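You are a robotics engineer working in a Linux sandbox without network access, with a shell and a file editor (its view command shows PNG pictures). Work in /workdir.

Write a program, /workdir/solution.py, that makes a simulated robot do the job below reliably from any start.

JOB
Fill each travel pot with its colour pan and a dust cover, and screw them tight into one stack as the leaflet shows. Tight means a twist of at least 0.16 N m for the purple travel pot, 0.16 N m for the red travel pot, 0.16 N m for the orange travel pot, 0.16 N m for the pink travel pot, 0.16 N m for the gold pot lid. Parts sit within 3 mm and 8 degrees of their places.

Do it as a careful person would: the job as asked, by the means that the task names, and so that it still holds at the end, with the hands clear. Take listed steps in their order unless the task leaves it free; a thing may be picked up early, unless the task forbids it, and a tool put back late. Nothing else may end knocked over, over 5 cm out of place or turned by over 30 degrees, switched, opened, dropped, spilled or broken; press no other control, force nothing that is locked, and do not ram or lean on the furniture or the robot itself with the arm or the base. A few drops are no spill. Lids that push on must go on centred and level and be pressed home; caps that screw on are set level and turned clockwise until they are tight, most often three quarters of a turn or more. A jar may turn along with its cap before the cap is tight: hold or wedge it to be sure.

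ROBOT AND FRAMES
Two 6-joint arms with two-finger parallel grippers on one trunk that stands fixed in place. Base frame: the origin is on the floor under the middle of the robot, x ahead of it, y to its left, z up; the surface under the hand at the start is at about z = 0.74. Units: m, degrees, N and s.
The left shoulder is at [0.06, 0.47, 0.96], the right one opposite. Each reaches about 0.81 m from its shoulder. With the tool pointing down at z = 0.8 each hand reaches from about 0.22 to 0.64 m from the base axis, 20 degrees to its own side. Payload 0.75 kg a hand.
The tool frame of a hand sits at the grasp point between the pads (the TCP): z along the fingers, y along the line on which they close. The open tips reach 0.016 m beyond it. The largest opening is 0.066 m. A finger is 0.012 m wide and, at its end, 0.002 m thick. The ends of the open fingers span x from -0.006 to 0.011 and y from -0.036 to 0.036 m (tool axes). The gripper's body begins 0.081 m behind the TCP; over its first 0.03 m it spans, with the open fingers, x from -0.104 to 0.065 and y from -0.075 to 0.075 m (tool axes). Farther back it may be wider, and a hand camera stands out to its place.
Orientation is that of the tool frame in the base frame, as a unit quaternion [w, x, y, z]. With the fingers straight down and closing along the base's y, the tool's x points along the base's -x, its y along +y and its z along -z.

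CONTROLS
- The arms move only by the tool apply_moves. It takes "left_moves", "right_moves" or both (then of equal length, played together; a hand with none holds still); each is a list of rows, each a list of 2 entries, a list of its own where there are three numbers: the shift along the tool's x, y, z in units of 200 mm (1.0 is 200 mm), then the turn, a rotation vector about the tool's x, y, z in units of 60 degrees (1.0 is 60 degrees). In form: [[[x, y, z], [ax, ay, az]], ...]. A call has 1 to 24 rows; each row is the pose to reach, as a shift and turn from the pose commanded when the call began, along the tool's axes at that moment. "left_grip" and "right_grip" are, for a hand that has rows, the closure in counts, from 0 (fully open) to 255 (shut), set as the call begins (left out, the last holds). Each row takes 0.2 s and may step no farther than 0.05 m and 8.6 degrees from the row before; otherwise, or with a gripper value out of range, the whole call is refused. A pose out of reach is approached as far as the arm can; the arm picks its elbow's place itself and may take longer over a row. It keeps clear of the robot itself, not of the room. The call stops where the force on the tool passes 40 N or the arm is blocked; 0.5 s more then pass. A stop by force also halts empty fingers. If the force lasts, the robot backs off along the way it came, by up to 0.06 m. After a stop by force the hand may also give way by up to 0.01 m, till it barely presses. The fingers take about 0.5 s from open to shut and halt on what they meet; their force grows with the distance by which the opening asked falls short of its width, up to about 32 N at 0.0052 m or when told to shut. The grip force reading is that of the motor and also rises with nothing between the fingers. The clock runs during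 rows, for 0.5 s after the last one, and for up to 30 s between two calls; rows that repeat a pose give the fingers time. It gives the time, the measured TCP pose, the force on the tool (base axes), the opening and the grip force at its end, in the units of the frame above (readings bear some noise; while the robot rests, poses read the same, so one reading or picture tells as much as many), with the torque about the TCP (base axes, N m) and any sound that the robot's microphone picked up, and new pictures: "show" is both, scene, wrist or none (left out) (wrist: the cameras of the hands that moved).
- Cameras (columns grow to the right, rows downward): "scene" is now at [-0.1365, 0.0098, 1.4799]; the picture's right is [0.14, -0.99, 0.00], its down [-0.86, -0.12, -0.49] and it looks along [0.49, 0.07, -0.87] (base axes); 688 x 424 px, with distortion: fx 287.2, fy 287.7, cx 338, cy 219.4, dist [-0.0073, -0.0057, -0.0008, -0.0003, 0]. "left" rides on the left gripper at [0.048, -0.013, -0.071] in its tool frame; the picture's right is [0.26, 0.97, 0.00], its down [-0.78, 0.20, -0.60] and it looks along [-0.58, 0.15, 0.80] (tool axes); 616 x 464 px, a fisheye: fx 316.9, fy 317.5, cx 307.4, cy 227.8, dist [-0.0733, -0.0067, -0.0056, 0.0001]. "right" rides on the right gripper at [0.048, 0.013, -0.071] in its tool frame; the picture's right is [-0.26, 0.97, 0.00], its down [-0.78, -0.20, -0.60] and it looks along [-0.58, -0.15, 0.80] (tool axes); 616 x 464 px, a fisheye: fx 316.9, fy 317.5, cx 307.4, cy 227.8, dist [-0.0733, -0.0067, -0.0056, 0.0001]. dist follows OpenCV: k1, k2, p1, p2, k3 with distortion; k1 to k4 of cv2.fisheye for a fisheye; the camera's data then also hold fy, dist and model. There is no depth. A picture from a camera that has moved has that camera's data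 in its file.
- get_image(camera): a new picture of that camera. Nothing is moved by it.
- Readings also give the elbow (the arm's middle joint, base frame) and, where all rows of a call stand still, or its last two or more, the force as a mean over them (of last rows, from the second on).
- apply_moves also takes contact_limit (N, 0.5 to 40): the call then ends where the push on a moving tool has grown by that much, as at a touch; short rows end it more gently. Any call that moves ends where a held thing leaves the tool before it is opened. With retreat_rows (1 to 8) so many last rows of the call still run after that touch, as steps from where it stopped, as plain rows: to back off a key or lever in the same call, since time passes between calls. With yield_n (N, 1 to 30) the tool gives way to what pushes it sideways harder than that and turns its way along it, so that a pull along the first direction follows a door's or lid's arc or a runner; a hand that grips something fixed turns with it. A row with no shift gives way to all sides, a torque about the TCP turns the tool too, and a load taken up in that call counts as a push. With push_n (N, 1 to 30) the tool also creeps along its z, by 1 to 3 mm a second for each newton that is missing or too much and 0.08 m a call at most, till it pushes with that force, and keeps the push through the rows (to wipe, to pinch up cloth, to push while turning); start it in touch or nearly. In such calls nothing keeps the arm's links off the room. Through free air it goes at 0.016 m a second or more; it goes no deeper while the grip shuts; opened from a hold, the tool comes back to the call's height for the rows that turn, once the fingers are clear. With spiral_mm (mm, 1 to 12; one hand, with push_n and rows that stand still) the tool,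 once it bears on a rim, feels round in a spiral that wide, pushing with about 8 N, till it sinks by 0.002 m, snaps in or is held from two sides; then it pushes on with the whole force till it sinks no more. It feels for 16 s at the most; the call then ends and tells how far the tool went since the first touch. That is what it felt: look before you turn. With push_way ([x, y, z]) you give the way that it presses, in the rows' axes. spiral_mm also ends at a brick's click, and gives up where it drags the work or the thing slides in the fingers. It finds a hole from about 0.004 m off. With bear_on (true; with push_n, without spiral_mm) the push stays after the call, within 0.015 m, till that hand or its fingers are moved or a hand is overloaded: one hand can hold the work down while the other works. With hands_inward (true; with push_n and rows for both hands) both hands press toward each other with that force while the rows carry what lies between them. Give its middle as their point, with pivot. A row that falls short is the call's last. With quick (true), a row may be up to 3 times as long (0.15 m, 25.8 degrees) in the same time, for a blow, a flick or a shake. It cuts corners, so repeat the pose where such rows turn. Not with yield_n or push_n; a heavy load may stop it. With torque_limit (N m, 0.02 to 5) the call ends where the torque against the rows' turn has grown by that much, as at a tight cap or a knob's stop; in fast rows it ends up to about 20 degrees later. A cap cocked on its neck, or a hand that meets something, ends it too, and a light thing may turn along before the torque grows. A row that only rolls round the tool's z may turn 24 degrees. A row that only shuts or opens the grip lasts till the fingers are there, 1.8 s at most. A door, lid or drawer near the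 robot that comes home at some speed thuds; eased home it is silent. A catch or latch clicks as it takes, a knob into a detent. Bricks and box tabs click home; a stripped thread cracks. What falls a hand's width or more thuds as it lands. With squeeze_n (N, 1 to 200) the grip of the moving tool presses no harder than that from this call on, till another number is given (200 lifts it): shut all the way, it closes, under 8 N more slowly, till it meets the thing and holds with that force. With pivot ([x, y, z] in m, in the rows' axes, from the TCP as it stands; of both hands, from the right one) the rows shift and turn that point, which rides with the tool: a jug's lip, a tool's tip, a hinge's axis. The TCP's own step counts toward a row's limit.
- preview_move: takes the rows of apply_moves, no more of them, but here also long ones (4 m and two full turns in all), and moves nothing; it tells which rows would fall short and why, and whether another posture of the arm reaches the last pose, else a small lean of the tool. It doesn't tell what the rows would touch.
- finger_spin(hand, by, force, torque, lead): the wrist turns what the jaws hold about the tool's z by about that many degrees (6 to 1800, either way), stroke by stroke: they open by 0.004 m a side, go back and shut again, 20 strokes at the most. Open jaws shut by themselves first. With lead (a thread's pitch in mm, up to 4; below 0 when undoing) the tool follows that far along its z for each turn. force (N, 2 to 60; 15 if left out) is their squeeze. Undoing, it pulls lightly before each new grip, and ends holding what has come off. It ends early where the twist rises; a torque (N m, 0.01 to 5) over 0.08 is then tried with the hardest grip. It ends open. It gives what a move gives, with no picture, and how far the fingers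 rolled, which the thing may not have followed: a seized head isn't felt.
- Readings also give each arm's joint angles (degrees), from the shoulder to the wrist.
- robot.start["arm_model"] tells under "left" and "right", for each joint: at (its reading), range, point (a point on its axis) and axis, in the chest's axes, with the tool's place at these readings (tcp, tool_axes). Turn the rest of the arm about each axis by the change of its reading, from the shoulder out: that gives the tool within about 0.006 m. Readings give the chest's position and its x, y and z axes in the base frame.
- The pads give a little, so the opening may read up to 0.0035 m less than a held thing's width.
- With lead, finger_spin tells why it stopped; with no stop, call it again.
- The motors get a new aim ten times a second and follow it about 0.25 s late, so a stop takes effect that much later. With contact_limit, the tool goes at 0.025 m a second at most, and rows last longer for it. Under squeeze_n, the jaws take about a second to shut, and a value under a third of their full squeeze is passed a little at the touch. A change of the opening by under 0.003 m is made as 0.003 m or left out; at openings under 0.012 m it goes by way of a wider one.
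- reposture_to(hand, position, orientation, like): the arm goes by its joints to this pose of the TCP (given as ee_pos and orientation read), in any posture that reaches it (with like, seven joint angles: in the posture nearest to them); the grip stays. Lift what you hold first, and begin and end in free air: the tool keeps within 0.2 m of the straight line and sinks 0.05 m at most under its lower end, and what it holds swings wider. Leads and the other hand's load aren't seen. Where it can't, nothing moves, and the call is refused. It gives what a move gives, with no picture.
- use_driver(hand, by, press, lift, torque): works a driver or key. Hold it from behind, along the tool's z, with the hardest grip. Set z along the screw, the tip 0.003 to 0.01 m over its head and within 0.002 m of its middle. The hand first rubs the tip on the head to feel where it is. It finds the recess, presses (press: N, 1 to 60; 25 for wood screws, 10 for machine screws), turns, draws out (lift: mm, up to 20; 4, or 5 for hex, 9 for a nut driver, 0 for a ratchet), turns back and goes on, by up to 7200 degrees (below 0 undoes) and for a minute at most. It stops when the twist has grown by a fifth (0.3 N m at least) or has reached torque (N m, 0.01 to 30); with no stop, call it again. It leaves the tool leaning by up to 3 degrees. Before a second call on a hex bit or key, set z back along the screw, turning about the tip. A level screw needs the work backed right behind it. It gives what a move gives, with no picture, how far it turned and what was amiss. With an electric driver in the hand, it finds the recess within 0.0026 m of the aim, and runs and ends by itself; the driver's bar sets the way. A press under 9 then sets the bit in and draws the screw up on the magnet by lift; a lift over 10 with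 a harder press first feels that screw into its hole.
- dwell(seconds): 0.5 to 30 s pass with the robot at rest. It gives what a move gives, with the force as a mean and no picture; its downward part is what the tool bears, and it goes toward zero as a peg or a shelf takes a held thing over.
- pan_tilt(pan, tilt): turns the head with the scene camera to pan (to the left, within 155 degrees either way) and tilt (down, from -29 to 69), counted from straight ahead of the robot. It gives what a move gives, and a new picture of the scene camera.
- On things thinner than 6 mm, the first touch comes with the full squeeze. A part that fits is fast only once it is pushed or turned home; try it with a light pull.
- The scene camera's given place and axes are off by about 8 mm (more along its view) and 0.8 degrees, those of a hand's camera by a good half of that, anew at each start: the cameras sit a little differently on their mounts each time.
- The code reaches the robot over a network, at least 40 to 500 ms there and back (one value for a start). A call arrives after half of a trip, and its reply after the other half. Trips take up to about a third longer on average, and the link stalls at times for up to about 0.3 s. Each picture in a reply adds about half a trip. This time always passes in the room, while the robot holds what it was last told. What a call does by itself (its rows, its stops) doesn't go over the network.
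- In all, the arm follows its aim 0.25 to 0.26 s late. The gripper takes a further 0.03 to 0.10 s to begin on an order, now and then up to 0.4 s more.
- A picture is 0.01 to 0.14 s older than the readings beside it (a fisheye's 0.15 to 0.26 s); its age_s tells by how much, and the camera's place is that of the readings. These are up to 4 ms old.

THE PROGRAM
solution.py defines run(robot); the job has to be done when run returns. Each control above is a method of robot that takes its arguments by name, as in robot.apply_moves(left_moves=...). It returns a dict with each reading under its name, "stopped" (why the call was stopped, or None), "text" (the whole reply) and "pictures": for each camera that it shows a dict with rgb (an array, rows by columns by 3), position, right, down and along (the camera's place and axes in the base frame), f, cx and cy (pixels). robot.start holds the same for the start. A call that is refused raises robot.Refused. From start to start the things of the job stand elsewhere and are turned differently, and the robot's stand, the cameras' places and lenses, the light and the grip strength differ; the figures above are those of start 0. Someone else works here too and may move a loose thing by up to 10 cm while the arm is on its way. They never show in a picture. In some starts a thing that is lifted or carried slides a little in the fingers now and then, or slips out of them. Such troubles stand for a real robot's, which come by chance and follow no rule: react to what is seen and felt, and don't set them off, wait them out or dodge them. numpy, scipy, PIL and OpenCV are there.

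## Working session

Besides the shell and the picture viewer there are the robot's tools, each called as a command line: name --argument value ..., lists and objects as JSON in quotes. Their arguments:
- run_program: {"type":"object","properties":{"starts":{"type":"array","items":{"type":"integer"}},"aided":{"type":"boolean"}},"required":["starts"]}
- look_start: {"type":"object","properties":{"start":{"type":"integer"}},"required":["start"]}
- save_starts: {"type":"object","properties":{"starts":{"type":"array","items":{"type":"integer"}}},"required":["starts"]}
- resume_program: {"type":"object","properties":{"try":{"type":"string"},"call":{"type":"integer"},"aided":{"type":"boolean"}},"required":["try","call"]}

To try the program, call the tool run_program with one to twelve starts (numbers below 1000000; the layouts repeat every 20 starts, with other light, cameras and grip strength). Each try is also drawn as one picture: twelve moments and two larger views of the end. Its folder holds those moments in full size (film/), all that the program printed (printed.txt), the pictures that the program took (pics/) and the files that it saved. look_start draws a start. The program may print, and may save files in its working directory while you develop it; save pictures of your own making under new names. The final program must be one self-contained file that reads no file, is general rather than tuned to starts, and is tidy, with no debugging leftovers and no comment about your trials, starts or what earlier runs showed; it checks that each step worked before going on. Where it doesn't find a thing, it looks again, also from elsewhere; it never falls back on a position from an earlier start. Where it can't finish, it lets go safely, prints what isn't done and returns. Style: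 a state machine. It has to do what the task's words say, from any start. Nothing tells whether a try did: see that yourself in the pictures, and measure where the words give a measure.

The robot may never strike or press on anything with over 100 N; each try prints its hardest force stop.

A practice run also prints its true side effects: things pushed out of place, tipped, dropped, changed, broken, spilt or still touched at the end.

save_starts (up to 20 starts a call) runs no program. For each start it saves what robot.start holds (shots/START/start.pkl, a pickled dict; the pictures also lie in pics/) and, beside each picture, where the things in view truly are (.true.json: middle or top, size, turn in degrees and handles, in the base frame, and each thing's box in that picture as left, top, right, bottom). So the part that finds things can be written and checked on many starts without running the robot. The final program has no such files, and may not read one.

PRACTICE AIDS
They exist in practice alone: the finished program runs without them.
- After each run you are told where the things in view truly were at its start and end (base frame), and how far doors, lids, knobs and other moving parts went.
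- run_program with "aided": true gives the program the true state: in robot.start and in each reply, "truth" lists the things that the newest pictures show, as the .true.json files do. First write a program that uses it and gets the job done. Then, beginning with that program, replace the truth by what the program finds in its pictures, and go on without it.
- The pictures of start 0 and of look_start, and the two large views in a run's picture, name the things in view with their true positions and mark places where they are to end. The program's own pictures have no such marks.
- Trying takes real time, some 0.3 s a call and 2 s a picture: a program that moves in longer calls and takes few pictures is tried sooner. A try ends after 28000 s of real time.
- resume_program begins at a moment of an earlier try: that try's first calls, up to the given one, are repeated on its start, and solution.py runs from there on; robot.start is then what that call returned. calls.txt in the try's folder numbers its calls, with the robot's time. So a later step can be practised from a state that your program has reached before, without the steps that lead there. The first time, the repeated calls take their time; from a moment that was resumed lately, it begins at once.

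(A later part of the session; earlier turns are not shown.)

run_program --starts '[200,201,202,203,204,205,207,209,216,217,218,219]' --aided true

```text
start 200: the program ran to its end; ended at 1014 s after 477 calls; force stops 0; side effects: none; picture: runs/028_start200/film.png
truly, at the start (base frame, m): black balm pot middle [0.536, -0.113, 0.756], turned 122.0 degrees; purple colour pan middle [0.371, -0.239, 0.745], turned 27.0 degrees; dust cover middle [0.278, -0.207, 0.745], turned 70.0 degrees; red colour pan middle [0.516, 0.042, 0.745], turned 69.0 degrees; dust cover middle [0.503, -0.248, 0.745], turned -5.0 degrees; orange colour pan middle [0.329, -0.125, 0.745], turned -118.0 degrees; dust cover middle [0.435, -0.111, 0.745], turned -30.0 degrees; pink colour pan middle [0.427, 0.035, 0.745], turned -9.0 degrees; dust cover middle [0.403, 0.196, 0.745], turned 149.0 degrees; purple travel pot middle [0.486, 0.112, 0.756], turned -14.0 degrees; red travel pot middle [0.312, 0.094, 0.756], turned -107.0 degrees; orange travel pot middle [0.31, 0.181, 0.756], turned -164.0 degrees; pink travel pot middle [0.586, 0.163, 0.756], turned -74.0 degrees; gold pot lid middle [0.336, -0.047, 0.746], turned -76.0 degrees; micellar water bottle middle [0.328, -0.37, 0.791], turned -90.0 degrees; white bottle cap middle [0.398, -0.37, 0.749], turned -90.0 degrees
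truly, at the end (base frame, m): black balm pot middle [0.456, -0.126, 0.756], turned -51.0 degrees; dust cover middle [0.455, -0.127, 0.867], turned 45.0 degrees; purple travel pot middle [0.456, -0.126, 0.781], turned 90.0 degrees; red travel pot middle [0.456, -0.126, 0.806], turned 47.0 degrees; orange travel pot middle [0.456, -0.126, 0.831], turned 17.0 degrees; pink travel pot middle [0.456, -0.126, 0.857], turned 110.0 degrees; gold pot lid middle [0.456, -0.126, 0.872], turned -175.0 degrees; micellar water bottle middle [0.328, -0.37, 0.791], turned -90.0 degrees; white bottle cap middle [0.398, -0.37, 0.749], turned -90.0 degrees; cotton pad jar middle [0.478, -0.365, 0.773], turned -90.0 degrees; bamboo caddy middle [0.428, -0.525, 0.756], turned -90.0 degrees; toss basket middle [0.508, 0.485, 0.768], turned -90.0 degrees; pink lip cream middle [0.463, 0.605, 0.773], turned -98.0 degrees; bamboo jar lid middle [0.568, -0.36, 0.747], turned -90.0 degrees; purple lip cream middle [0.463, 0.67, 0.773], turned -88.0 degrees; face brush middle [0.623, -0.46, 0.787], turned -90.0 degrees
Trouble after 4 of 13 steps: the red pan is not where it was
The stack is filled and tight.
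done 13 calls 477 views 80 real 1365

start 201: the program ran to its end; ended at 975 s after 453 calls; force stops 0; side effects: none; picture: runs/028_start201/film.png
truly, at the start (base frame, m): black balm pot middle [0.333, -0.113, 0.756], turned 122.0 degrees; purple colour pan middle [0.607, 0.036, 0.745], turned -15.0 degrees; dust cover middle [0.66, -0.095, 0.745], turned 35.0 degrees; red colour pan middle [0.345, 0.083, 0.745], turned -162.0 degrees; dust cover middle [0.568, -0.051, 0.745], turned -90.0 degrees; orange colour pan middle [0.552, -0.131, 0.745], turned -5.0 degrees; dust cover middle [0.376, -0.342, 0.745], turned -83.0 degrees; pink colour pan middle [0.454, -0.28, 0.745], turned 142.0 degrees; dust cover middle [0.344, -0.257, 0.745], turned 16.0 degrees; purple travel pot middle [0.475, -0.154, 0.756], turned -106.0 degrees; red travel pot middle [0.359, 0.001, 0.756], turned 175.0 degrees; orange travel pot middle [0.63, -0.19, 0.756], turned -85.0 degrees; pink travel pot middle [0.447, 0.068, 0.756], turned 173.0 degrees; gold pot lid middle [0.449, -0.073, 0.746], turned -124.0 degrees; micellar water bottle middle [0.378, -0.47, 0.791], turned -90.0 degrees; cotton pad jar middle [0.528, -0.465, 0.773], turned -90.0 degrees
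truly, at the end (base frame, m): black balm pot middle [0.342, -0.138, 0.756], turned 85.0 degrees; pink colour pan middle [0.342, -0.137, 0.856], turned 147.0 degrees; purple travel pot middle [0.342, -0.138, 0.781], turned -159.0 degrees; red travel pot middle [0.342, -0.138, 0.806], turned 104.0 degrees; orange travel pot middle [0.342, -0.138, 0.831], turned -115.0 degrees; pink travel pot middle [0.342, -0.138, 0.857], turned 99.0 degrees; gold pot lid middle [0.342, -0.138, 0.872], turned -169.0 degrees; micellar water bottle middle [0.378, -0.47, 0.791], turned -90.0 degrees; white bottle cap middle [0.448, -0.47, 0.749], turned -90.0 degrees; pink lip cream middle [0.513, 0.505, 0.773], turned -98.0 degrees; cotton pad jar middle [0.528, -0.465, 0.773], turned -90.0 degrees; toss basket middle [0.558, 0.385, 0.768], turned -90.0 degrees; purple lip cream middle [0.513, 0.57, 0.773], turned -88.0 degrees; brown lip cream middle [0.588, 0.505, 0.789], turned -83.0 degrees; bamboo caddy middle [0.478, -0.625, 0.756], turned -90.0 degrees; orange lip cream middle [0.588, 0.57, 0.789], turned -93.0 degrees
Trouble after 7 of 13 steps: the orange pan is not where it was
The stack is filled and tight.
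done 13 calls 453 views 84 real 1310

start 202: the program ran to its end; ended at 3514 s after 827 calls; force stops 0; side effects: none; picture: runs/028_start202/film.png
truly, at the start (base frame, m): black balm pot middle [0.527, -0.206, 0.756], turned 162.0 degrees; purple colour pan middle [0.48, 0.055, 0.745], turned 74.0 degrees; dust cover middle [0.416, 0.056, 0.745], turned 34.0 degrees; red colour pan middle [0.304, 0.079, 0.745], turned 124.0 degrees; dust cover middle [0.571, -0.033, 0.745], turned -93.0 degrees; orange colour pan middle [0.363, -0.187, 0.745], turned 141.0 degrees; dust cover middle [0.364, -0.264, 0.745], turned -1.0 degrees; pink colour pan middle [0.48, -0.081, 0.745], turned 73.0 degrees; dust cover middle [0.486, -0.012, 0.745], turned 145.0 degrees; purple travel pot middle [0.346, -0.089, 0.756], turned -2.0 degrees; red travel pot middle [0.471, 0.219, 0.756], turned -118.0 degrees; orange travel pot middle [0.569, 0.17, 0.756], turned -58.0 degrees; pink travel pot middle [0.371, 0.207, 0.756], turned 70.0 degrees; gold pot lid middle [0.462, 0.132, 0.746], turned -130.0 degrees; micellar water bottle middle [0.328, -0.32, 0.791], turned -90.0 degrees; cotton pad jar middle [0.478, -0.315, 0.773], turned -90.0 degrees
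truly, at the end (base frame, m): black balm pot middle [0.527, -0.206, 0.756], turned 162.0 degrees; purple colour pan middle [0.48, 0.055, 0.745], turned 74.0 degrees; dust cover middle [0.416, 0.056, 0.745], turned 34.0 degrees; red colour pan middle [0.304, 0.079, 0.745], turned 124.0 degrees; dust cover middle [0.571, -0.033, 0.745], turned -93.0 degrees; orange colour pan middle [0.363, -0.187, 0.745], turned 141.0 degrees; dust cover middle [0.364, -0.264, 0.745], turned -1.0 degrees; pink colour pan middle [0.48, -0.081, 0.745], turned 73.0 degrees; dust cover middle [0.486, -0.012, 0.745], turned 145.0 degrees; purple travel pot middle [0.346, -0.089, 0.756], turned -2.0 degrees; red travel pot middle [0.471, 0.219, 0.756], turned -118.0 degrees; orange travel pot middle [0.569, 0.17, 0.756], turned -58.0 degrees; pink travel pot middle [0.371, 0.207, 0.756], turned 70.0 degrees; gold pot lid middle [0.462, 0.132, 0.746], turned -130.0 degrees; micellar water bottle middle [0.328, -0.32, 0.791], turned -90.0 degrees; white bottle cap middle [0.398, -0.32, 0.749], turned -90.0 degrees
Trouble after 0 of 13 steps: not found: pink pot
Trouble after 0 of 13 steps: not found: pink pot
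Trouble after 0 of 13 steps: not found: pink pot
Trouble after 0 of 13 steps: not found: pink pot
Trouble after 0 of 13 steps: not found: pink pot
Trouble after 0 of 13 steps: not found: pink pot
Trouble after 0 of 13 steps: not found: pink pot
Trouble after 0 of 13 steps: not found: pink pot
Trouble after 0 of 13 steps: not found: pink pot
Trouble after 0 of 13 steps: not found: orange pot, pink pot
Trouble after 0 of 13 steps: not found: pink pot
Trouble after 0 of 13 steps: not found: pink pot
Trouble after 0 of 13 steps: not found: pink pot
Trouble after 0 of 13 steps: not found: pink pot
Trouble after 0 of 13 steps: not found: pink pot
Trouble after 0 of 13 steps: not found: pink pot
Trouble after 0 of 13 steps: not found: pink pot
Trouble after 0 of 13 steps: not found: pink pot
Trouble after 0 of 13 steps: not found: pink pot
Trouble after 0 of 13 steps: not found: pink pot
Trouble after 0 of 13 steps: not found: pink pot
Trouble after 0 of 13 steps: not found: orange pot, pink pot
Trouble after 0 of 13 steps: not found: orange pot, pink pot
Trouble after 0 of 13 steps: not found: pink pot
Trouble after 0 of 13 steps: not found: pink pot
Trouble after 0 of 13 steps: too many tries
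Not done: purple pot, purple pan, cover, red pot, red pan, cover, orange pot, orange pan, cover, pink pot, pink pan, cover, lid
done 0 calls 827 views 452 real 3499

start 203: the program ran to its end; ended at 1052 s after 479 calls; force stops 0; side effects: none; picture: runs/028_start203/film.png
truly, at the start (base frame, m): black balm pot middle [0.492, -0.104, 0.756], turned -143.0 degrees; purple colour pan middle [0.606, -0.157, 0.745], turned 73.0 degrees; dust cover middle [0.58, -0.336, 0.745], turned -105.0 degrees; red colour pan middle [0.506, -0.354, 0.745], turned -25.0 degrees; dust cover middle [0.392, -0.396, 0.745], turned 26.0 degrees; orange colour pan middle [0.505, -0.204, 0.745], turned -151.0 degrees; dust cover middle [0.404, 0.02, 0.745], turned 11.0 degrees; pink colour pan middle [0.317, -0.165, 0.745], turned -23.0 degrees; dust cover middle [0.481, -0.286, 0.745], turned 149.0 degrees; purple travel pot middle [0.397, -0.133, 0.756], turned 12.0 degrees; red travel pot middle [0.588, -0.022, 0.756], turned 122.0 degrees; orange travel pot middle [0.376, 0.09, 0.756], turned -80.0 degrees; pink travel pot middle [0.336, -0.019, 0.756], turned -1.0 degrees; gold pot lid middle [0.553, 0.062, 0.746], turned 9.0 degrees; micellar water bottle middle [0.378, -0.47, 0.791], turned -90.0 degrees; white bottle cap middle [0.448, -0.47, 0.749], turned -90.0 degrees
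truly, at the end (base frame, m): black balm pot middle [0.449, -0.079, 0.756], turned -113.0 degrees; purple travel pot middle [0.449, -0.079, 0.781], turned -3.0 degrees; red travel pot middle [0.449, -0.079, 0.806], turned 135.0 degrees; orange travel pot middle [0.449, -0.079, 0.831], turned 110.0 degrees; pink travel pot middle [0.449, -0.079, 0.857], turned -151.0 degrees; gold pot lid middle [0.449, -0.079, 0.872], turned -146.0 degrees; micellar water bottle middle [0.378, -0.47, 0.791], turned -90.0 degrees; white bottle cap middle [0.448, -0.47, 0.749], turned -90.0 degrees; cotton pad jar middle [0.528, -0.465, 0.773], turned -90.0 degrees; pink lip cream middle [0.513, 0.505, 0.773], turned -98.0 degrees; toss basket middle [0.558, 0.385, 0.768], turned -90.0 degrees; purple lip cream middle [0.513, 0.57, 0.773], turned -88.0 degrees; brown lip cream middle [0.588, 0.505, 0.789], turned -83.0 degrees; bamboo caddy middle [0.478, -0.625, 0.756], turned -90.0 degrees; orange lip cream middle [0.588, 0.57, 0.789], turned -93.0 degrees
Trouble after 0 of 13 steps: the purple pot is not where it was
The stack is filled and tight.
done 13 calls 479 views 73 real 1437

start 204: the program ran to its end; ended at 1073 s after 460 calls; force stops 0; side effects: none; picture: runs/028_start204/film.png
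truly, at the start (base frame, m): black balm pot middle [0.491, -0.159, 0.756], turned 6.0 degrees; purple colour pan middle [0.356, -0.276, 0.745], turned 111.0 degrees; dust cover middle [0.471, -0.064, 0.745], turned -139.0 degrees; red colour pan middle [0.342, 0.077, 0.745], turned 115.0 degrees; dust cover middle [0.371, -0.071, 0.745], turned 166.0 degrees; orange colour pan middle [0.401, 0.166, 0.745], turned 105.0 degrees; dust cover middle [0.561, -0.126, 0.745], turned 149.0 degrees; pink colour pan middle [0.304, -0.15, 0.745], turned -99.0 degrees; dust cover middle [0.376, -0.175, 0.745], turned 67.0 degrees; purple travel pot middle [0.319, 0.189, 0.756], turned 2.0 degrees; red travel pot middle [0.471, 0.088, 0.756], turned -134.0 degrees; orange travel pot middle [0.579, 0.012, 0.756], turned 72.0 degrees; pink travel pot middle [0.583, 0.133, 0.756], turned 144.0 degrees; gold pot lid middle [0.504, 0.183, 0.746], turned -8.0 degrees; micellar water bottle middle [0.328, -0.37, 0.791], turned -90.0 degrees; cotton pad jar middle [0.478, -0.365, 0.773], turned -90.0 degrees
truly, at the end (base frame, m): black balm pot middle [0.379, -0.049, 0.756], turned -80.0 degrees; purple travel pot middle [0.379, -0.049, 0.781], turned 150.0 degrees; red travel pot middle [0.379, -0.049, 0.806], turned 76.0 degrees; orange travel pot middle [0.379, -0.049, 0.831], turned -56.0 degrees; pink travel pot middle [0.379, -0.049, 0.857], turned 42.0 degrees; gold pot lid middle [0.379, -0.049, 0.872], turned -123.0 degrees; micellar water bottle middle [0.328, -0.37, 0.791], turned -90.0 degrees; white bottle cap middle [0.398, -0.37, 0.749], turned -90.0 degrees; cotton pad jar middle [0.478, -0.365, 0.773], turned -90.0 degrees; bamboo caddy middle [0.428, -0.525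, 0.756], turned -90.0 degrees; toss basket middle [0.508, 0.485, 0.768], turned -90.0 degrees; pink lip cream middle [0.463, 0.605, 0.773], turned -98.0 degrees; bamboo jar lid middle [0.568, -0.36, 0.747], turned -90.0 degrees; brown lip cream middle [0.538, 0.605, 0.789], turned -83.0 degrees; purple lip cream middle [0.463, 0.67, 0.773], turned -88.0 degrees; face brush middle [0.623, -0.46, 0.787], turned -90.0 degrees
Trouble after 0 of 13 steps: the black pot is not where it was
The stack is filled and tight.
done 13 calls 460 views 80 real 1416

start 205: the program ran to its end; ended at 942 s after 470 calls; force stops 0; side effects: none; picture: runs/028_start205/film.png
truly, at the start (base frame, m): black balm pot middle [0.514, -0.066, 0.756], turned 19.0 degrees; purple colour pan middle [0.609, -0.292, 0.745], turned -166.0 degrees; dust cover middle [0.357, -0.004, 0.745], turned 12.0 degrees; red colour pan middle [0.406, -0.253, 0.745], turned 143.0 degrees; dust cover middle [0.498, -0.287, 0.745], turned 130.0 degrees; orange colour pan middle [0.327, -0.347, 0.745], turned -113.0 degrees; dust cover middle [0.628, -0.136, 0.745], turned 68.0 degrees; pink colour pan middle [0.487, -0.215, 0.745], turned -109.0 degrees; dust cover middle [0.338, -0.098, 0.745], turned -47.0 degrees; purple travel pot middle [0.332, 0.064, 0.756], turned -98.0 degrees; red travel pot middle [0.53, 0.096, 0.756], turned -75.0 degrees; orange travel pot middle [0.415, -0.166, 0.756], turned -21.0 degrees; pink travel pot middle [0.573, 0.02, 0.756], turned 2.0 degrees; gold pot lid middle [0.433, 0.062, 0.746], turned 93.0 degrees; micellar water bottle middle [0.378, -0.47, 0.791], turned -90.0 degrees; white bottle cap middle [0.448, -0.47, 0.749], turned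 -90.0 degrees
truly, at the end (base frame, m): black balm pot middle [0.442, -0.095, 0.756], turned 177.0 degrees; purple travel pot middle [0.442, -0.095, 0.781], turned 10.0 degrees; red travel pot middle [0.442, -0.095, 0.806], turned 28.0 degrees; orange travel pot middle [0.442, -0.095, 0.831], turned 169.0 degrees; pink travel pot middle [0.442, -0.095, 0.857], turned -137.0 degrees; gold pot lid middle [0.442, -0.095, 0.872], turned 0.0 degrees; micellar water bottle middle [0.378, -0.47, 0.791], turned -90.0 degrees; white bottle cap middle [0.448, -0.47, 0.749], turned -90.0 degrees; pink lip cream middle [0.513, 0.505, 0.773], turned -98.0 degrees; cotton pad jar middle [0.528, -0.465, 0.773], turned -90.0 degrees; toss basket middle [0.558, 0.385, 0.768], turned -90.0 degrees; purple lip cream middle [0.513, 0.57, 0.773], turned -88.0 degrees; brown lip cream middle [0.588, 0.505, 0.789], turned -83.0 degrees; bamboo caddy middle [0.478, -0.625, 0.756], turned -90.0 degrees; orange lip cream middle [0.588, 0.57, 0.789], turned -93.0 degrees
Trouble after 7 of 13 steps: the orange pan is not where it was
The stack is filled and tight.
done 13 calls 470 views 78 real 1342

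start 207: the program ran to its end; ended at 1099 s after 446 calls; force stops 0; side effects: none; picture: runs/028_start207/film.png
truly, at the start (base frame, m): black balm pot middle [0.56, -0.201, 0.756], turned 18.0 degrees; purple colour pan middle [0.32, -0.055, 0.745], turned 93.0 degrees; dust cover middle [0.43, -0.078, 0.745], turned 81.0 degrees; red colour pan middle [0.304, -0.137, 0.745], turned 69.0 degrees; dust cover middle [0.372, 0.045, 0.745], turned 9.0 degrees; orange colour pan middle [0.401, -0.196, 0.745], turned 131.0 degrees; dust cover middle [0.312, -0.297, 0.745], turned -166.0 degrees; pink colour pan middle [0.567, -0.076, 0.745], turned 133.0 degrees; dust cover middle [0.468, -0.174, 0.745], turned -36.0 degrees; purple travel pot middle [0.416, 0.123, 0.756], turned -9.0 degrees; red travel pot middle [0.539, 0.134, 0.756], turned 8.0 degrees; orange travel pot middle [0.581, 0.06, 0.756], turned -103.0 degrees; pink travel pot middle [0.294, 0.087, 0.756], turned 130.0 degrees; gold pot lid middle [0.45, 0.022, 0.746], turned -82.0 degrees; cotton pad jar middle [0.478, -0.415, 0.773], turned -90.0 degrees; micellar water bottle middle [0.328, -0.42, 0.791], turned -90.0 degrees
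truly, at the end (base frame, m): black balm pot middle [0.418, -0.075, 0.756], turned -46.0 degrees; purple travel pot middle [0.418, -0.075, 0.781], turned -154.0 degrees; red travel pot middle [0.418, -0.075, 0.806], turned -112.0 degrees; orange travel pot middle [0.418, -0.075, 0.831], turned 178.0 degrees; pink travel pot middle [0.418, -0.075, 0.857], turned 64.0 degrees; gold pot lid middle [0.418, -0.075, 0.872], turned -179.0 degrees; micellar water bottle middle [0.328, -0.42, 0.791], turned -90.0 degrees; white bottle cap middle [0.398, -0.42, 0.749], turned -90.0 degrees; cotton pad jar middle [0.478, -0.415, 0.773], turned -90.0 degrees; pink lip cream middle [0.463, 0.555, 0.773], turned -98.0 degrees; toss basket middle [0.508, 0.435, 0.768], turned -90.0 degrees; bamboo caddy middle [0.428, -0.575, 0.756], turned -90.0 degrees; brown lip cream middle [0.538, 0.555, 0.789], turned -83.0 degrees; bamboo jar lid middle [0.568, -0.41, 0.747], turned -90.0 degrees
The stack is filled and tight.
done 13 calls 446 views 70 real 1479

start 209: the program ran to its end; ended at 1071 s after 526 calls; force stops 0; side effects: none; picture: runs/028_start209/film.png
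truly, at the start (base frame, m): black balm pot middle [0.5, 0.074, 0.756], turned 18.0 degrees; purple colour pan middle [0.728, -0.324, 0.745], turned 169.0 degrees; dust cover middle [0.641, -0.14, 0.745], turned -56.0 degrees; red colour pan middle [0.399, -0.202, 0.745], turned 164.0 degrees; dust cover middle [0.416, -0.033, 0.745], turned -137.0 degrees; orange colour pan middle [0.663, -0.278, 0.745], turned -22.0 degrees; dust cover middle [0.594, -0.035, 0.745], turned -179.0 degrees; pink colour pan middle [0.531, -0.282, 0.745], turned -162.0 degrees; dust cover middle [0.644, 0.075, 0.745], turned 165.0 degrees; purple travel pot middle [0.532, 0.182, 0.756], turned 133.0 degrees; red travel pot middle [0.562, -0.114, 0.756], turned 146.0 degrees; orange travel pot middle [0.466, -0.12, 0.756], turned 111.0 degrees; pink travel pot middle [0.403, 0.074, 0.756], turned -153.0 degrees; gold pot lid middle [0.375, -0.107, 0.746], turned 86.0 degrees; bamboo caddy middle [0.528, -0.575, 0.756], turned -90.0 degrees; micellar water bottle middle [0.428, -0.42, 0.791], turned -90.0 degrees
truly, at the end (base frame, m): black balm pot middle [0.378, -0.159, 0.756], turned -71.0 degrees; purple travel pot middle [0.378, -0.159, 0.781], turned -10.0 degrees; red travel pot middle [0.378, -0.159, 0.806], turned 52.0 degrees; orange travel pot middle [0.378, -0.159, 0.831], turned 58.0 degrees; pink travel pot middle [0.378, -0.159, 0.857], turned 98.0 degrees; gold pot lid middle [0.378, -0.159, 0.872], turned 18.0 degrees; micellar water bottle middle [0.428, -0.42, 0.791], turned -90.0 degrees; white bottle cap middle [0.498, -0.42, 0.749], turned -90.0 degrees; cotton pad jar middle [0.578, -0.415, 0.773], turned -90.0 degrees; pink lip cream middle [0.563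, 0.555, 0.773], turned -98.0 degrees; toss basket middle [0.608, 0.435, 0.768], turned -90.0 degrees; bamboo caddy middle [0.528, -0.575, 0.756], turned -90.0 degrees
The stack is filled and tight.
done 13 calls 526 views 77 real 1420

start 216: the program ran to its end; ended at 1019 s after 467 calls; force stops 0; side effects: none; picture: runs/028_start216/film.png
truly, at the start (base frame, m): black balm pot middle [0.412, 0.241, 0.756], turned -31.0 degrees; purple colour pan middle [0.599, -0.151, 0.745], turned 73.0 degrees; dust cover middle [0.5, 0.109, 0.745], turned -142.0 degrees; red colour pan middle [0.391, 0.153, 0.745], turned 100.0 degrees; dust cover middle [0.333, -0.057, 0.745], turned 48.0 degrees; orange colour pan middle [0.575, 0.053, 0.745], turned 50.0 degrees; dust cover middle [0.495, -0.145, 0.745], turned 94.0 degrees; pink colour pan middle [0.495, -0.073, 0.745], turned 73.0 degrees; dust cover middle [0.355, -0.154, 0.745], turned -135.0 degrees; purple travel pot middle [0.563, 0.184, 0.756], turned -2.0 degrees; red travel pot middle [0.33, 0.242, 0.756], turned 113.0 degrees; orange travel pot middle [0.573, -0.03, 0.756], turned -110.0 degrees; pink travel pot middle [0.393, 0.078, 0.756], turned -174.0 degrees; gold pot lid middle [0.406, -0.04, 0.746], turned 168.0 degrees; micellar water bottle middle [0.328, -0.32, 0.791], turned -90.0 degrees; white bottle cap middle [0.398, -0.32, 0.749], turned -90.0 degrees
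truly, at the end (base frame, m): black balm pot middle [0.337, -0.175, 0.756], turned -53.0 degrees; dust cover middle [0.336, -0.175, 0.867], turned 175.0 degrees; purple travel pot middle [0.337, -0.175, 0.781], turned -173.0 degrees; red travel pot middle [0.337, -0.175, 0.806], turned -20.0 degrees; orange travel pot middle [0.337, -0.175, 0.831], turned -107.0 degrees; pink travel pot middle [0.337, -0.175, 0.857], turned 95.0 degrees; gold pot lid middle [0.337, -0.175, 0.872], turned 123.0 degrees; micellar water bottle middle [0.328, -0.32, 0.791], turned -90.0 degrees; white bottle cap middle [0.398, -0.32, 0.749], turned -90.0 degrees; bamboo caddy middle [0.428, -0.475, 0.756], turned -90.0 degrees; cotton pad jar middle [0.478, -0.315, 0.773], turned -90.0 degrees; toss basket middle [0.508, 0.535, 0.768], turned -90.0 degrees; pink lip cream middle [0.463, 0.655, 0.773], turned -98.0 degrees; bamboo jar lid middle [0.568, -0.31, 0.747], turned -90.0 degrees; face brush middle [0.623, -0.41, 0.787], turned -90.0 degrees
The stack is filled and tight.
done 13 calls 467 views 70 real 1405

start 217: the program ran to its end; ended at 925 s after 479 calls; force stops 0; side effects: none; picture: runs/028_start217/film.png
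truly, at the start (base frame, m): black balm pot middle [0.559, -0.176, 0.756], turned 106.0 degrees; purple colour pan middle [0.514, -0.345, 0.745], turned -56.0 degrees; dust cover middle [0.437, 0.053, 0.745], turned 162.0 degrees; red colour pan middle [0.333, -0.224, 0.745], turned -83.0 degrees; dust cover middle [0.399, -0.346, 0.745], turned -116.0 degrees; orange colour pan middle [0.342, -0.122, 0.745], turned -60.0 degrees; dust cover middle [0.551, -0.273, 0.745], turned 27.0 degrees; pink colour pan middle [0.482, -0.156, 0.745], turned -51.0 degrees; dust cover middle [0.429, -0.23, 0.745], turned -124.0 degrees; purple travel pot middle [0.514, -0.026, 0.756], turned -158.0 degrees; red travel pot middle [0.356, 0.098, 0.756], turned 115.0 degrees; orange travel pot middle [0.457, 0.137, 0.756], turned 34.0 degrees; pink travel pot middle [0.412, -0.106, 0.756], turned 5.0 degrees; gold pot lid middle [0.581, 0.066, 0.746], turned 166.0 degrees; micellar water bottle middle [0.378, -0.47, 0.791], turned -90.0 degrees; white bottle cap middle [0.448, -0.47, 0.749], turned -90.0 degrees
truly, at the end (base frame, m): black balm pot middle [0.376, -0.036, 0.756], turned -95.0 degrees; purple travel pot middle [0.376, -0.036, 0.781], turned -63.0 degrees; red travel pot middle [0.376, -0.036, 0.806], turned -97.0 degrees; orange travel pot middle [0.376, -0.036, 0.831], turned -103.0 degrees; pink travel pot middle [0.376, -0.036, 0.857], turned -87.0 degrees; gold pot lid middle [0.376, -0.036, 0.872], turned 118.0 degrees; micellar water bottle middle [0.378, -0.47, 0.791], turned -90.0 degrees; white bottle cap middle [0.448, -0.47, 0.749], turned -90.0 degrees; cotton pad jar middle [0.528, -0.465, 0.773], turned -90.0 degrees; pink lip cream middle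 [0.513, 0.505, 0.773], turned -98.0 degrees; toss basket middle [0.558, 0.385, 0.768], turned -90.0 degrees; purple lip cream middle [0.513, 0.57, 0.773], turned -88.0 degrees; brown lip cream middle [0.588, 0.505, 0.789], turned -83.0 degrees; bamboo caddy middle [0.478, -0.625, 0.756], turned -90.0 degrees; orange lip cream middle [0.588, 0.57, 0.789], turned -93.0 degrees
The stack is filled and tight.
done 13 calls 479 views 67 real 1302

start 218: the program ran to its end; ended at 830 s after 403 calls; force stops 0; side effects: none; picture: runs/028_start218/film.png
truly, at the start (base frame, m): black balm pot middle [0.482, 0.021, 0.756], turned -161.0 degrees; purple colour pan middle [0.372, 0.058, 0.745], turned -132.0 degrees; dust cover middle [0.61, 0.207, 0.745], turned 33.0 degrees; red colour pan middle [0.599, 0.091, 0.745], turned 43.0 degrees; dust cover middle [0.555, -0.042, 0.745], turned -33.0 degrees; orange colour pan middle [0.295, 0.131, 0.745], turned -102.0 degrees; dust cover middle [0.368, -0.076, 0.745], turned -172.0 degrees; pink colour pan middle [0.332, 0.228, 0.745], turned -149.0 degrees; dust cover middle [0.456, 0.114, 0.745], turned 150.0 degrees; purple travel pot middle [0.426, 0.286, 0.756], turned 67.0 degrees; red travel pot middle [0.594, 0.38, 0.756], turned 54.0 degrees; orange travel pot middle [0.424, 0.195, 0.756], turned 41.0 degrees; pink travel pot middle [0.534, 0.2, 0.756], turned -69.0 degrees; gold pot lid middle [0.309, 0.303, 0.746], turned -23.0 degrees; micellar water bottle middle [0.328, -0.17, 0.791], turned -90.0 degrees; white bottle cap middle [0.398, -0.17, 0.749], turned -90.0 degrees
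truly, at the end (base frame, m): black balm pot middle [0.35, 0.097, 0.756], turned 90.0 degrees; purple travel pot middle [0.35, 0.097, 0.781], turned -92.0 degrees; red travel pot middle [0.35, 0.097, 0.806], turned -98.0 degrees; orange travel pot middle [0.35, 0.097, 0.831], turned -23.0 degrees; pink travel pot middle [0.35, 0.097, 0.857], turned -135.0 degrees; gold pot lid middle [0.35, 0.097, 0.872], turned -76.0 degrees; micellar water bottle middle [0.328, -0.17, 0.791], turned -90.0 degrees; bamboo caddy middle [0.428, -0.325, 0.756], turned -90.0 degrees; white bottle cap middle [0.398, -0.17, 0.749], turned -90.0 degrees; cotton pad jar middle [0.478, -0.165, 0.773], turned -90.0 degrees
The stack is filled and tight.
done 13 calls 403 views 60 real 1139

start 219: the program ran to its end; ended at 1134 s after 510 calls; force stops 0; side effects: none; picture: runs/028_start219/film.png
truly, at the start (base frame, m): black balm pot middle [0.385, -0.016, 0.756], turned -95.0 degrees; purple colour pan middle [0.321, 0.054, 0.745], turned 16.0 degrees; dust cover middle [0.635, -0.059, 0.745], turned 176.0 degrees; red colour pan middle [0.402, -0.121, 0.745], turned 168.0 degrees; dust cover middle [0.561, -0.124, 0.745], turned -171.0 degrees; orange colour pan middle [0.489, -0.151, 0.745], turned 76.0 degrees; dust cover middle [0.488, -0.282, 0.745], turned 161.0 degrees; pink colour pan middle [0.51, 0.028, 0.745], turned 168.0 degrees; dust cover middle [0.407, -0.233, 0.745], turned -45.0 degrees; purple travel pot middle [0.586, 0.035, 0.756], turned 0.0 degrees; red travel pot middle [0.351, 0.156, 0.756], turned -41.0 degrees; orange travel pot middle [0.628, 0.119, 0.756], turned 37.0 degrees; pink travel pot middle [0.536, 0.155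, 0.756], turned 37.0 degrees; gold pot lid middle [0.415, 0.064, 0.746], turned 34.0 degrees; micellar water bottle middle [0.378, -0.37, 0.791], turned -90.0 degrees; white bottle cap middle [0.448, -0.37, 0.749], turned -90.0 degrees
truly, at the end (base frame, m): black balm pot middle [0.373, -0.034, 0.756], turned 62.0 degrees; purple travel pot middle [0.373, -0.034, 0.781], turned 103.0 degrees; red travel pot middle [0.373, -0.034, 0.806], turned 124.0 degrees; orange travel pot middle [0.373, -0.034, 0.831], turned -36.0 degrees; pink travel pot middle [0.373, -0.034, 0.857], turned -31.0 degrees; gold pot lid middle [0.373, -0.034, 0.872], turned 4.0 degrees; micellar water bottle middle [0.378, -0.37, 0.791], turned -90.0 degrees; white bottle cap middle [0.448, -0.37, 0.749], turned -90.0 degrees; cotton pad jar middle [0.528, -0.365, 0.773], turned -90.0 degrees; bamboo caddy middle [0.478, -0.525, 0.756], turned -90.0 degrees; toss basket middle [0.558, 0.485, 0.768], turned -90.0 degrees
The stack is filled and tight.
done 13 calls 510 views 69 real 1509
```

```bash
cd /workdir; python3 dev/rl.py show 028_start202/ 2 3 4 5 6 12; for s in 200 201 203 204 205; do echo == $s; python3 dev/sum.py 028_start$s "TROUBLE|SEARCH" | cut -c1-420; done;  python3 dev/sum.py 027_start134 "TROUBLE|SEARCH" | cut -c1-420
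```

```text
== 200
== runs/028_start200/trace.txt
PICK4 right red pan TROUBLE the red pan is not where it was
SEARCH4 NOTE [('red pan', [332, 10]), ('pink pan', [425, 32]), ('lid', [335, -49]), ('cover', [402, 193]), ('pink pot', [585, 158]), ('cover', [431, -279]), ('cover', [276, -208]), ('orange pan', [327, -126]), ('orange pot', [309, 178]), ('black pot', [449, -131])]
== 201
== runs/028_start201/trace.txt
PICK7 right orange pan TROUBLE the orange pan is not where it was
SEARCH7 NOTE [('cover', [572, -48]), ('lid', [454, -70]), ('cover', [664, -92]), ('pink pot', [451, 71]), ('pink pan', [458, -276]), ('orange pan', [465, -137]), ('black pot', [348, -136])]
== 203
== runs/028_start203/trace.txt
PICK0 right purple pot TROUBLE the purple pot is not where it was
SEARCH0 NOTE [('cover', [405, 16]), ('pink pot', [336, -23]), ('orange pot', [377, 86]), ('lid', [552, 55]), ('purple pan', [601, -163]), ('red pot', [587, -28]), ('purple pot', [331, -113]), ('cover', [388, -399]), ('cover', [479, -290]), ('pink pan', [315, -167]), ('cover', [577, -341]), ('red pan', [502, -357]), ('orange pan', [502, -209]), ('black pot', [450, -89])]
== 204
== runs/028_start204/trace.txt
PICK0 right black pot TROUBLE the black pot is not where it was
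SEARCH0 NOTE [('red pan', [339, 73]), ('cover', [557, -129]), ('cover', [468, -67]), ('orange pan', [398, 162]), ('red pot', [468, 84]), ('cover', [373, -178]), ('orange pot', [577, 7]), ('pink pot', [581, 129]), ('lid', [501, 179]), ('pink pan', [300, -152]), ('cover', [430, -230]), ('black pot', [518, -221]), ('purple pot', [317, 186]), ('purple pan', [352, -279])]
== 205
== runs/028_start205/trace.txt
PICK7 right orange pan TROUBLE the orange pan is not where it was
SEARCH7 NOTE [('lid', [435, 66]), ('cover', [631, -131]), ('pink pan', [490, -211]), ('pink pot', [338, -158]), ('cover', [501, -282]), ('orange pan', [359, -413]), ('black pot', [449, -90])]
== runs/027_start134/trace.txt
PICK7 right orange pan TROUBLE the orange pan is not where it was
SEARCH7 NOTE [('pink pan', [408, -60]), ('cover', [611, -108]), ('cover', [481, 25]), ('pink pot', [370, 112]), ('lid', [594, 12]), ('orange pan', [391, -312]), ('black pot', [348, -156])]
```

View /workdir/view/a.png

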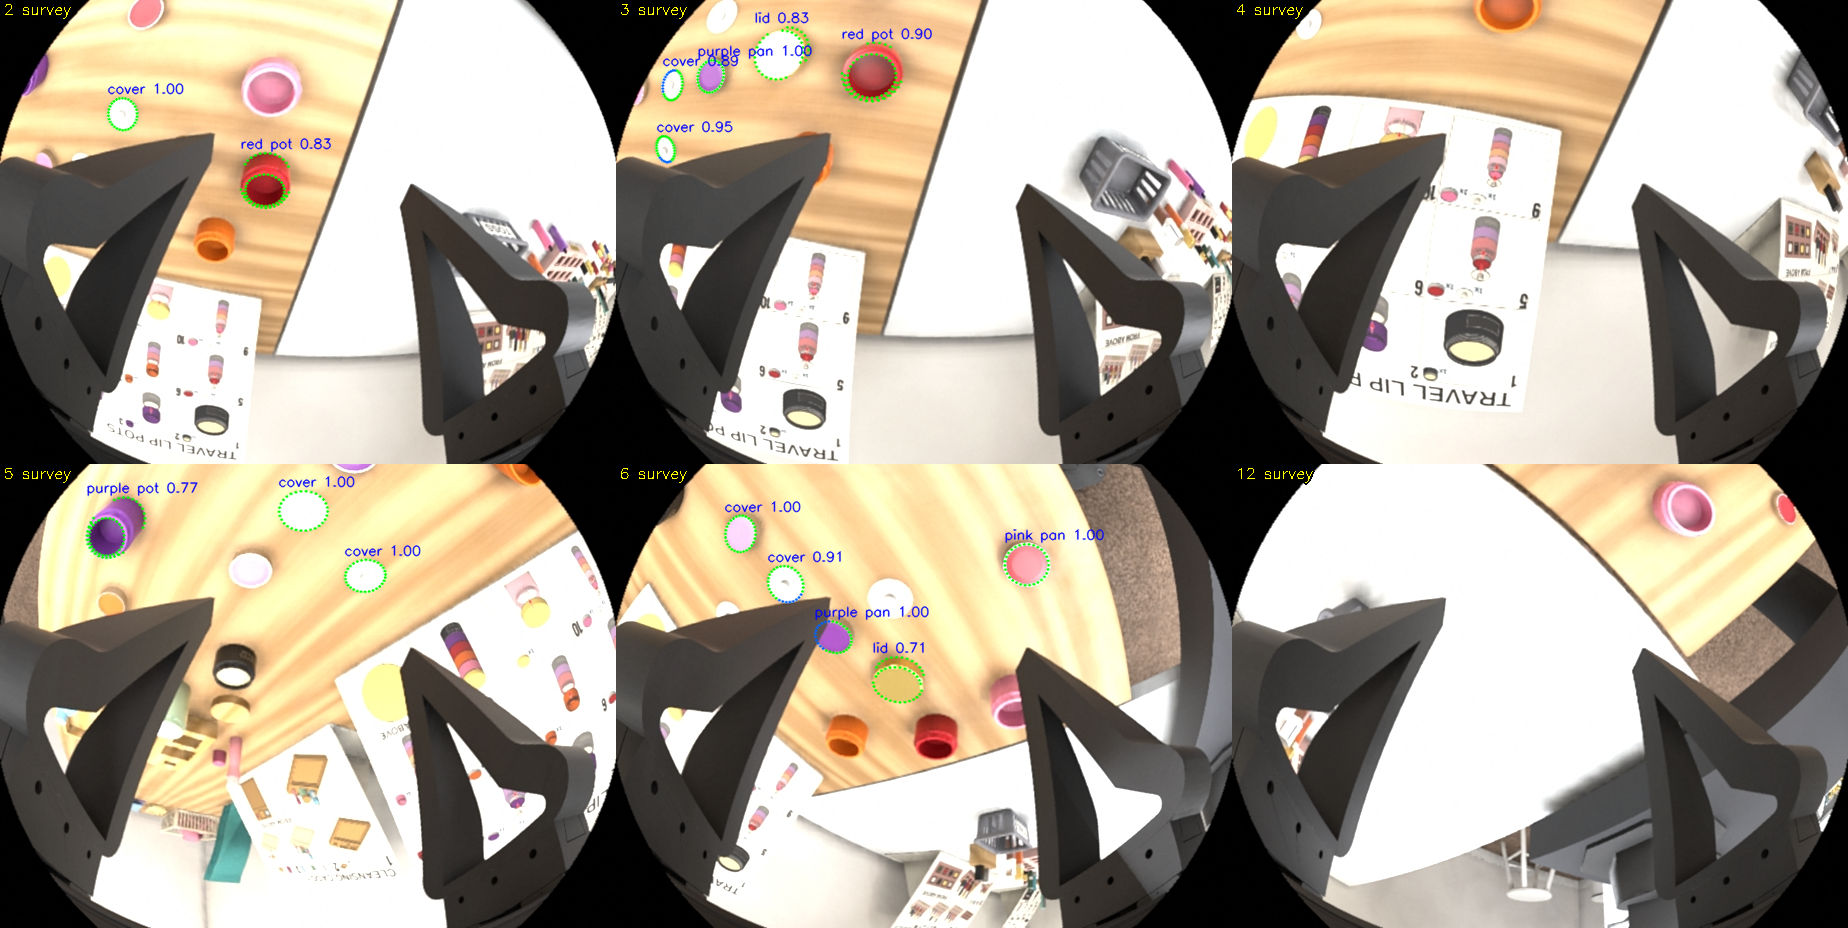

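```bash
cd /workdir && ls shots | wc -l; ls shots | tr '\n' ' '; ls shots/0 shots/0/pics; cat dev/e1.py; du -sh runs; df -h /workdir | tail -1
```

```text
20
0 1 10 11 12 13 14 15 16 17 18 19 2 3 4 5 6 7 8 9 shots/0:
pics
start.pkl

shots/0/pics:
000_left.json
000_left.png
000_left.true.json
000_right.json
000_right.png
000_right.true.json
000_scene.json
000_scene.png
000_scene.true.json
exec(open('dev/sel.py').read())
from collections import Counter,defaultdict
seen=defaultdict(list); ims=[];names=[]; fp=[]; per=defaultdict(lambda:defaultdict(int))
want=sys.argv[2] if len(sys.argv)>2 else 'lid'
for r in runs(sys.argv[1]):
  D=pickle.load(open(f'runs/{r}/log.pkl','rb'))['log']; ks=[k for k,v in enumerate(D) if v['tag']=='survey']; 
  ks+=[k for k,v in enumerate(D) if v['tag']=='search'][:10]; ks+=[k for k,v in enumerate(D) if v['tag']=='search'][-28:-10]; del D
  for v in select([r],set(ks)):
    F=v.detect(); eye=v.camera()[0]
    for f in F:
        if not any(n==f.name and apart(t,f.place)<0.008 for n,t,_ in v.T): fp.append((v.id,f.name,f.place.round(3),round(f.support,2),[n for n,t,_ in v.T if apart(t,f.place)<0.04]))
    for n,t,tilt in v.T:
        if t[2]>TABLE or tilt>5: continue
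        sh=shape_of(n); 
        if v.shows(v.pixels(t+circle(sh.radius,sh.height,16))).mean()<0.9 or apart(t,eye)>1.1*(eye[2]-TABLE-0.015): continue
        if v.log['stack'] is not None and apart(t,v.log['stack'])<0.1: continue
        ok=any(n==f.name and apart(t,f.place)<0.008 for f in F); seen[n].append(ok)
        if not ok and want in n:
            f=v.locate(sh,t,0.004); s=f'{v.id} {f and round(f.support,2)} {f and v.name_of(sh,f.place)} w{int(v.on_wood(sh,t))}'
            ims.append(tile(v,[f],t+0.008*UP,214)); names.append(s)
for n,o in seen.items(): print(n,len(o),'%.2f'%np.mean(o))
print(len(fp)); [print(f) for f in fp[:30]]
if ims: sheet(ims[:42],7,'view/a.png',1,names[:42])
5.5G	runs
/dev/vda        252G  7.1G   75G   9% /
```

save_starts --starts '[202,300,301,302,303,304,305,306,307,308,309,310,311,312,313,314,315,316,317,318]'

```text
shots/202: start.pkl, pics/000_scene.true.json, pics/000_right.true.json, pics/000_left.true.json
shots/300: start.pkl, pics/000_scene.true.json, pics/000_right.true.json, pics/000_left.true.json
shots/301: start.pkl, pics/000_scene.true.json, pics/000_right.true.json, pics/000_left.true.json
shots/302: start.pkl, pics/000_scene.true.json, pics/000_right.true.json, pics/000_left.true.json
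shots/303: start.pkl, pics/000_scene.true.json, pics/000_right.true.json, pics/000_left.true.json
shots/304: start.pkl, pics/000_scene.true.json, pics/000_right.true.json, pics/000_left.true.json
shots/305: start.pkl, pics/000_scene.true.json, pics/000_right.true.json, pics/000_left.true.json
shots/306: start.pkl, pics/000_scene.true.json, pics/000_right.true.json, pics/000_left.true.json
shots/307: start.pkl, pics/000_scene.true.json, pics/000_right.true.json, pics/000_left.true.json
shots/308: start.pkl, pics/000_scene.true.json, pics/000_right.true.json, pics/000_left.true.json
shots/309: start.pkl, pics/000_scene.true.json, pics/000_right.true.json, pics/000_left.true.json
shots/310: start.pkl, pics/000_scene.true.json, pics/000_right.true.json, pics/000_left.true.json
shots/311: start.pkl, pics/000_scene.true.json, pics/000_right.true.json, pics/000_left.true.json
shots/312: start.pkl, pics/000_scene.true.json, pics/000_right.true.json, pics/000_left.true.json
shots/313: start.pkl, pics/000_scene.true.json, pics/000_right.true.json, pics/000_left.true.json
shots/314: start.pkl, pics/000_scene.true.json, pics/000_right.true.json, pics/000_left.true.json
shots/315: start.pkl, pics/000_scene.true.json, pics/000_right.true.json, pics/000_left.true.json
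shots/316: start.pkl, pics/000_scene.true.json, pics/000_right.true.json, pics/000_left.true.json
shots/317: start.pkl, pics/000_scene.true.json, pics/000_right.true.json, pics/000_left.true.json
shots/318: start.pkl, pics/000_scene.true.json, pics/000_right.true.json, pics/000_left.true.json
```

save_starts --starts '[319,320,321,322,323,324,325,326,327,328,329,330,331,332,333,334,335,336,337,338]'

```text
shots/319: start.pkl, pics/000_scene.true.json, pics/000_right.true.json, pics/000_left.true.json
shots/320: start.pkl, pics/000_scene.true.json, pics/000_right.true.json, pics/000_left.true.json
shots/321: start.pkl, pics/000_scene.true.json, pics/000_right.true.json, pics/000_left.true.json
shots/322: start.pkl, pics/000_scene.true.json, pics/000_right.true.json, pics/000_left.true.json
shots/323: start.pkl, pics/000_scene.true.json, pics/000_right.true.json, pics/000_left.true.json
shots/324: start.pkl, pics/000_scene.true.json, pics/000_right.true.json, pics/000_left.true.json
shots/325: start.pkl, pics/000_scene.true.json, pics/000_right.true.json, pics/000_left.true.json
shots/326: start.pkl, pics/000_scene.true.json, pics/000_right.true.json, pics/000_left.true.json
shots/327: start.pkl, pics/000_scene.true.json, pics/000_right.true.json, pics/000_left.true.json
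shots/328: start.pkl, pics/000_scene.true.json, pics/000_right.true.json, pics/000_left.true.json
shots/329: start.pkl, pics/000_scene.true.json, pics/000_right.true.json, pics/000_left.true.json
shots/330: start.pkl, pics/000_scene.true.json, pics/000_right.true.json, pics/000_left.true.json
shots/331: start.pkl, pics/000_scene.true.json, pics/000_right.true.json, pics/000_left.true.json
shots/332: start.pkl, pics/000_scene.true.json, pics/000_right.true.json, pics/000_left.true.json
shots/333: start.pkl, pics/000_scene.true.json, pics/000_right.true.json, pics/000_left.true.json
shots/334: start.pkl, pics/000_scene.true.json, pics/000_right.true.json, pics/000_left.true.json
shots/335: start.pkl, pics/000_scene.true.json, pics/000_right.true.json, pics/000_left.true.json
shots/336: start.pkl, pics/000_scene.true.json, pics/000_right.true.json, pics/000_left.true.json
shots/337: start.pkl, pics/000_scene.true.json, pics/000_right.true.json, pics/000_left.true.json
shots/338: start.pkl, pics/000_scene.true.json, pics/000_right.true.json, pics/000_left.true.json
```

save_starts --starts '[339,340,341,342,343,344,345,346,347,348,349,350,351,352,353,354,355,356,357,358]'

```text
shots/339: start.pkl, pics/000_scene.true.json, pics/000_right.true.json, pics/000_left.true.json
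shots/340: start.pkl, pics/000_scene.true.json, pics/000_right.true.json, pics/000_left.true.json
shots/341: start.pkl, pics/000_scene.true.json, pics/000_right.true.json, pics/000_left.true.json
shots/342: start.pkl, pics/000_scene.true.json, pics/000_right.true.json, pics/000_left.true.json
shots/343: start.pkl, pics/000_scene.true.json, pics/000_right.true.json, pics/000_left.true.json
shots/344: start.pkl, pics/000_scene.true.json, pics/000_right.true.json, pics/000_left.true.json
shots/345: start.pkl, pics/000_scene.true.json, pics/000_right.true.json, pics/000_left.true.json
shots/346: start.pkl, pics/000_scene.true.json, pics/000_right.true.json, pics/000_left.true.json
shots/347: start.pkl, pics/000_scene.true.json, pics/000_right.true.json, pics/000_left.true.json
shots/348: start.pkl, pics/000_scene.true.json, pics/000_right.true.json, pics/000_left.true.json
shots/349: start.pkl, pics/000_scene.true.json, pics/000_right.true.json, pics/000_left.true.json
shots/350: start.pkl, pics/000_scene.true.json, pics/000_right.true.json, pics/000_left.true.json
shots/351: start.pkl, pics/000_scene.true.json, pics/000_right.true.json, pics/000_left.true.json
shots/352: start.pkl, pics/000_scene.true.json, pics/000_right.true.json, pics/000_left.true.json
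shots/353: start.pkl, pics/000_scene.true.json, pics/000_right.true.json, pics/000_left.true.json
shots/354: start.pkl, pics/000_scene.true.json, pics/000_right.true.json, pics/000_left.true.json
shots/355: start.pkl, pics/000_scene.true.json, pics/000_right.true.json, pics/000_left.true.json
shots/356: start.pkl, pics/000_scene.true.json, pics/000_right.true.json, pics/000_left.true.json
shots/357: start.pkl, pics/000_scene.true.json, pics/000_right.true.json, pics/000_left.true.json
shots/358: start.pkl, pics/000_scene.true.json, pics/000_right.true.json, pics/000_left.true.json
```

save_starts --starts '[359,360,361,362,363,364,365,366,367,368,369,370,371,372,373,374,375,376,377,378]'

```text
shots/359: start.pkl, pics/000_scene.true.json, pics/000_right.true.json, pics/000_left.true.json
shots/360: start.pkl, pics/000_scene.true.json, pics/000_right.true.json, pics/000_left.true.json
shots/361: start.pkl, pics/000_scene.true.json, pics/000_right.true.json, pics/000_left.true.json
shots/362: start.pkl, pics/000_scene.true.json, pics/000_right.true.json, pics/000_left.true.json
shots/363: start.pkl, pics/000_scene.true.json, pics/000_right.true.json, pics/000_left.true.json
shots/364: start.pkl, pics/000_scene.true.json, pics/000_right.true.json, pics/000_left.true.json
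shots/365: start.pkl, pics/000_scene.true.json, pics/000_right.true.json, pics/000_left.true.json
shots/366: start.pkl, pics/000_scene.true.json, pics/000_right.true.json, pics/000_left.true.json
shots/367: start.pkl, pics/000_scene.true.json, pics/000_right.true.json, pics/000_left.true.json
shots/368: start.pkl, pics/000_scene.true.json, pics/000_right.true.json, pics/000_left.true.json
shots/369: start.pkl, pics/000_scene.true.json, pics/000_right.true.json, pics/000_left.true.json
shots/370: start.pkl, pics/000_scene.true.json, pics/000_right.true.json, pics/000_left.true.json
shots/371: start.pkl, pics/000_scene.true.json, pics/000_right.true.json, pics/000_left.true.json
shots/372: start.pkl, pics/000_scene.true.json, pics/000_right.true.json, pics/000_left.true.json
shots/373: start.pkl, pics/000_scene.true.json, pics/000_right.true.json, pics/000_left.true.json
shots/374: start.pkl, pics/000_scene.true.json, pics/000_right.true.json, pics/000_left.true.json
shots/375: start.pkl, pics/000_scene.true.json, pics/000_right.true.json, pics/000_left.true.json
shots/376: start.pkl, pics/000_scene.true.json, pics/000_right.true.json, pics/000_left.true.json
shots/377: start.pkl, pics/000_scene.true.json, pics/000_right.true.json, pics/000_left.true.json
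shots/378: start.pkl, pics/000_scene.true.json, pics/000_right.true.json, pics/000_left.true.json
```

save_starts --starts '[379,380,381,382,383,384,385,386,387,388,389,390,391,392,393,394,395,396,397,398]'

```text
shots/379: start.pkl, pics/000_scene.true.json, pics/000_right.true.json, pics/000_left.true.json
shots/380: start.pkl, pics/000_scene.true.json, pics/000_right.true.json, pics/000_left.true.json
shots/381: start.pkl, pics/000_scene.true.json, pics/000_right.true.json, pics/000_left.true.json
shots/382: start.pkl, pics/000_scene.true.json, pics/000_right.true.json, pics/000_left.true.json
shots/383: start.pkl, pics/000_scene.true.json, pics/000_right.true.json, pics/000_left.true.json
shots/384: start.pkl, pics/000_scene.true.json, pics/000_right.true.json, pics/000_left.true.json
shots/385: start.pkl, pics/000_scene.true.json, pics/000_right.true.json, pics/000_left.true.json
shots/386: start.pkl, pics/000_scene.true.json, pics/000_right.true.json, pics/000_left.true.json
shots/387: start.pkl, pics/000_scene.true.json, pics/000_right.true.json, pics/000_left.true.json
shots/388: start.pkl, pics/000_scene.true.json, pics/000_right.true.json, pics/000_left.true.json
shots/389: start.pkl, pics/000_scene.true.json, pics/000_right.true.json, pics/000_left.true.json
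shots/390: start.pkl, pics/000_scene.true.json, pics/000_right.true.json, pics/000_left.true.json
shots/391: start.pkl, pics/000_scene.true.json, pics/000_right.true.json, pics/000_left.true.json
shots/392: start.pkl, pics/000_scene.true.json, pics/000_right.true.json, pics/000_left.true.json
shots/393: start.pkl, pics/000_scene.true.json, pics/000_right.true.json, pics/000_left.true.json
shots/394: start.pkl, pics/000_scene.true.json, pics/000_right.true.json, pics/000_left.true.json
shots/395: start.pkl, pics/000_scene.true.json, pics/000_right.true.json, pics/000_left.true.json
shots/396: start.pkl, pics/000_scene.true.json, pics/000_right.true.json, pics/000_left.true.json
shots/397: start.pkl, pics/000_scene.true.json, pics/000_right.true.json, pics/000_left.true.json
shots/398: start.pkl, pics/000_scene.true.json, pics/000_right.true.json, pics/000_left.true.json
```

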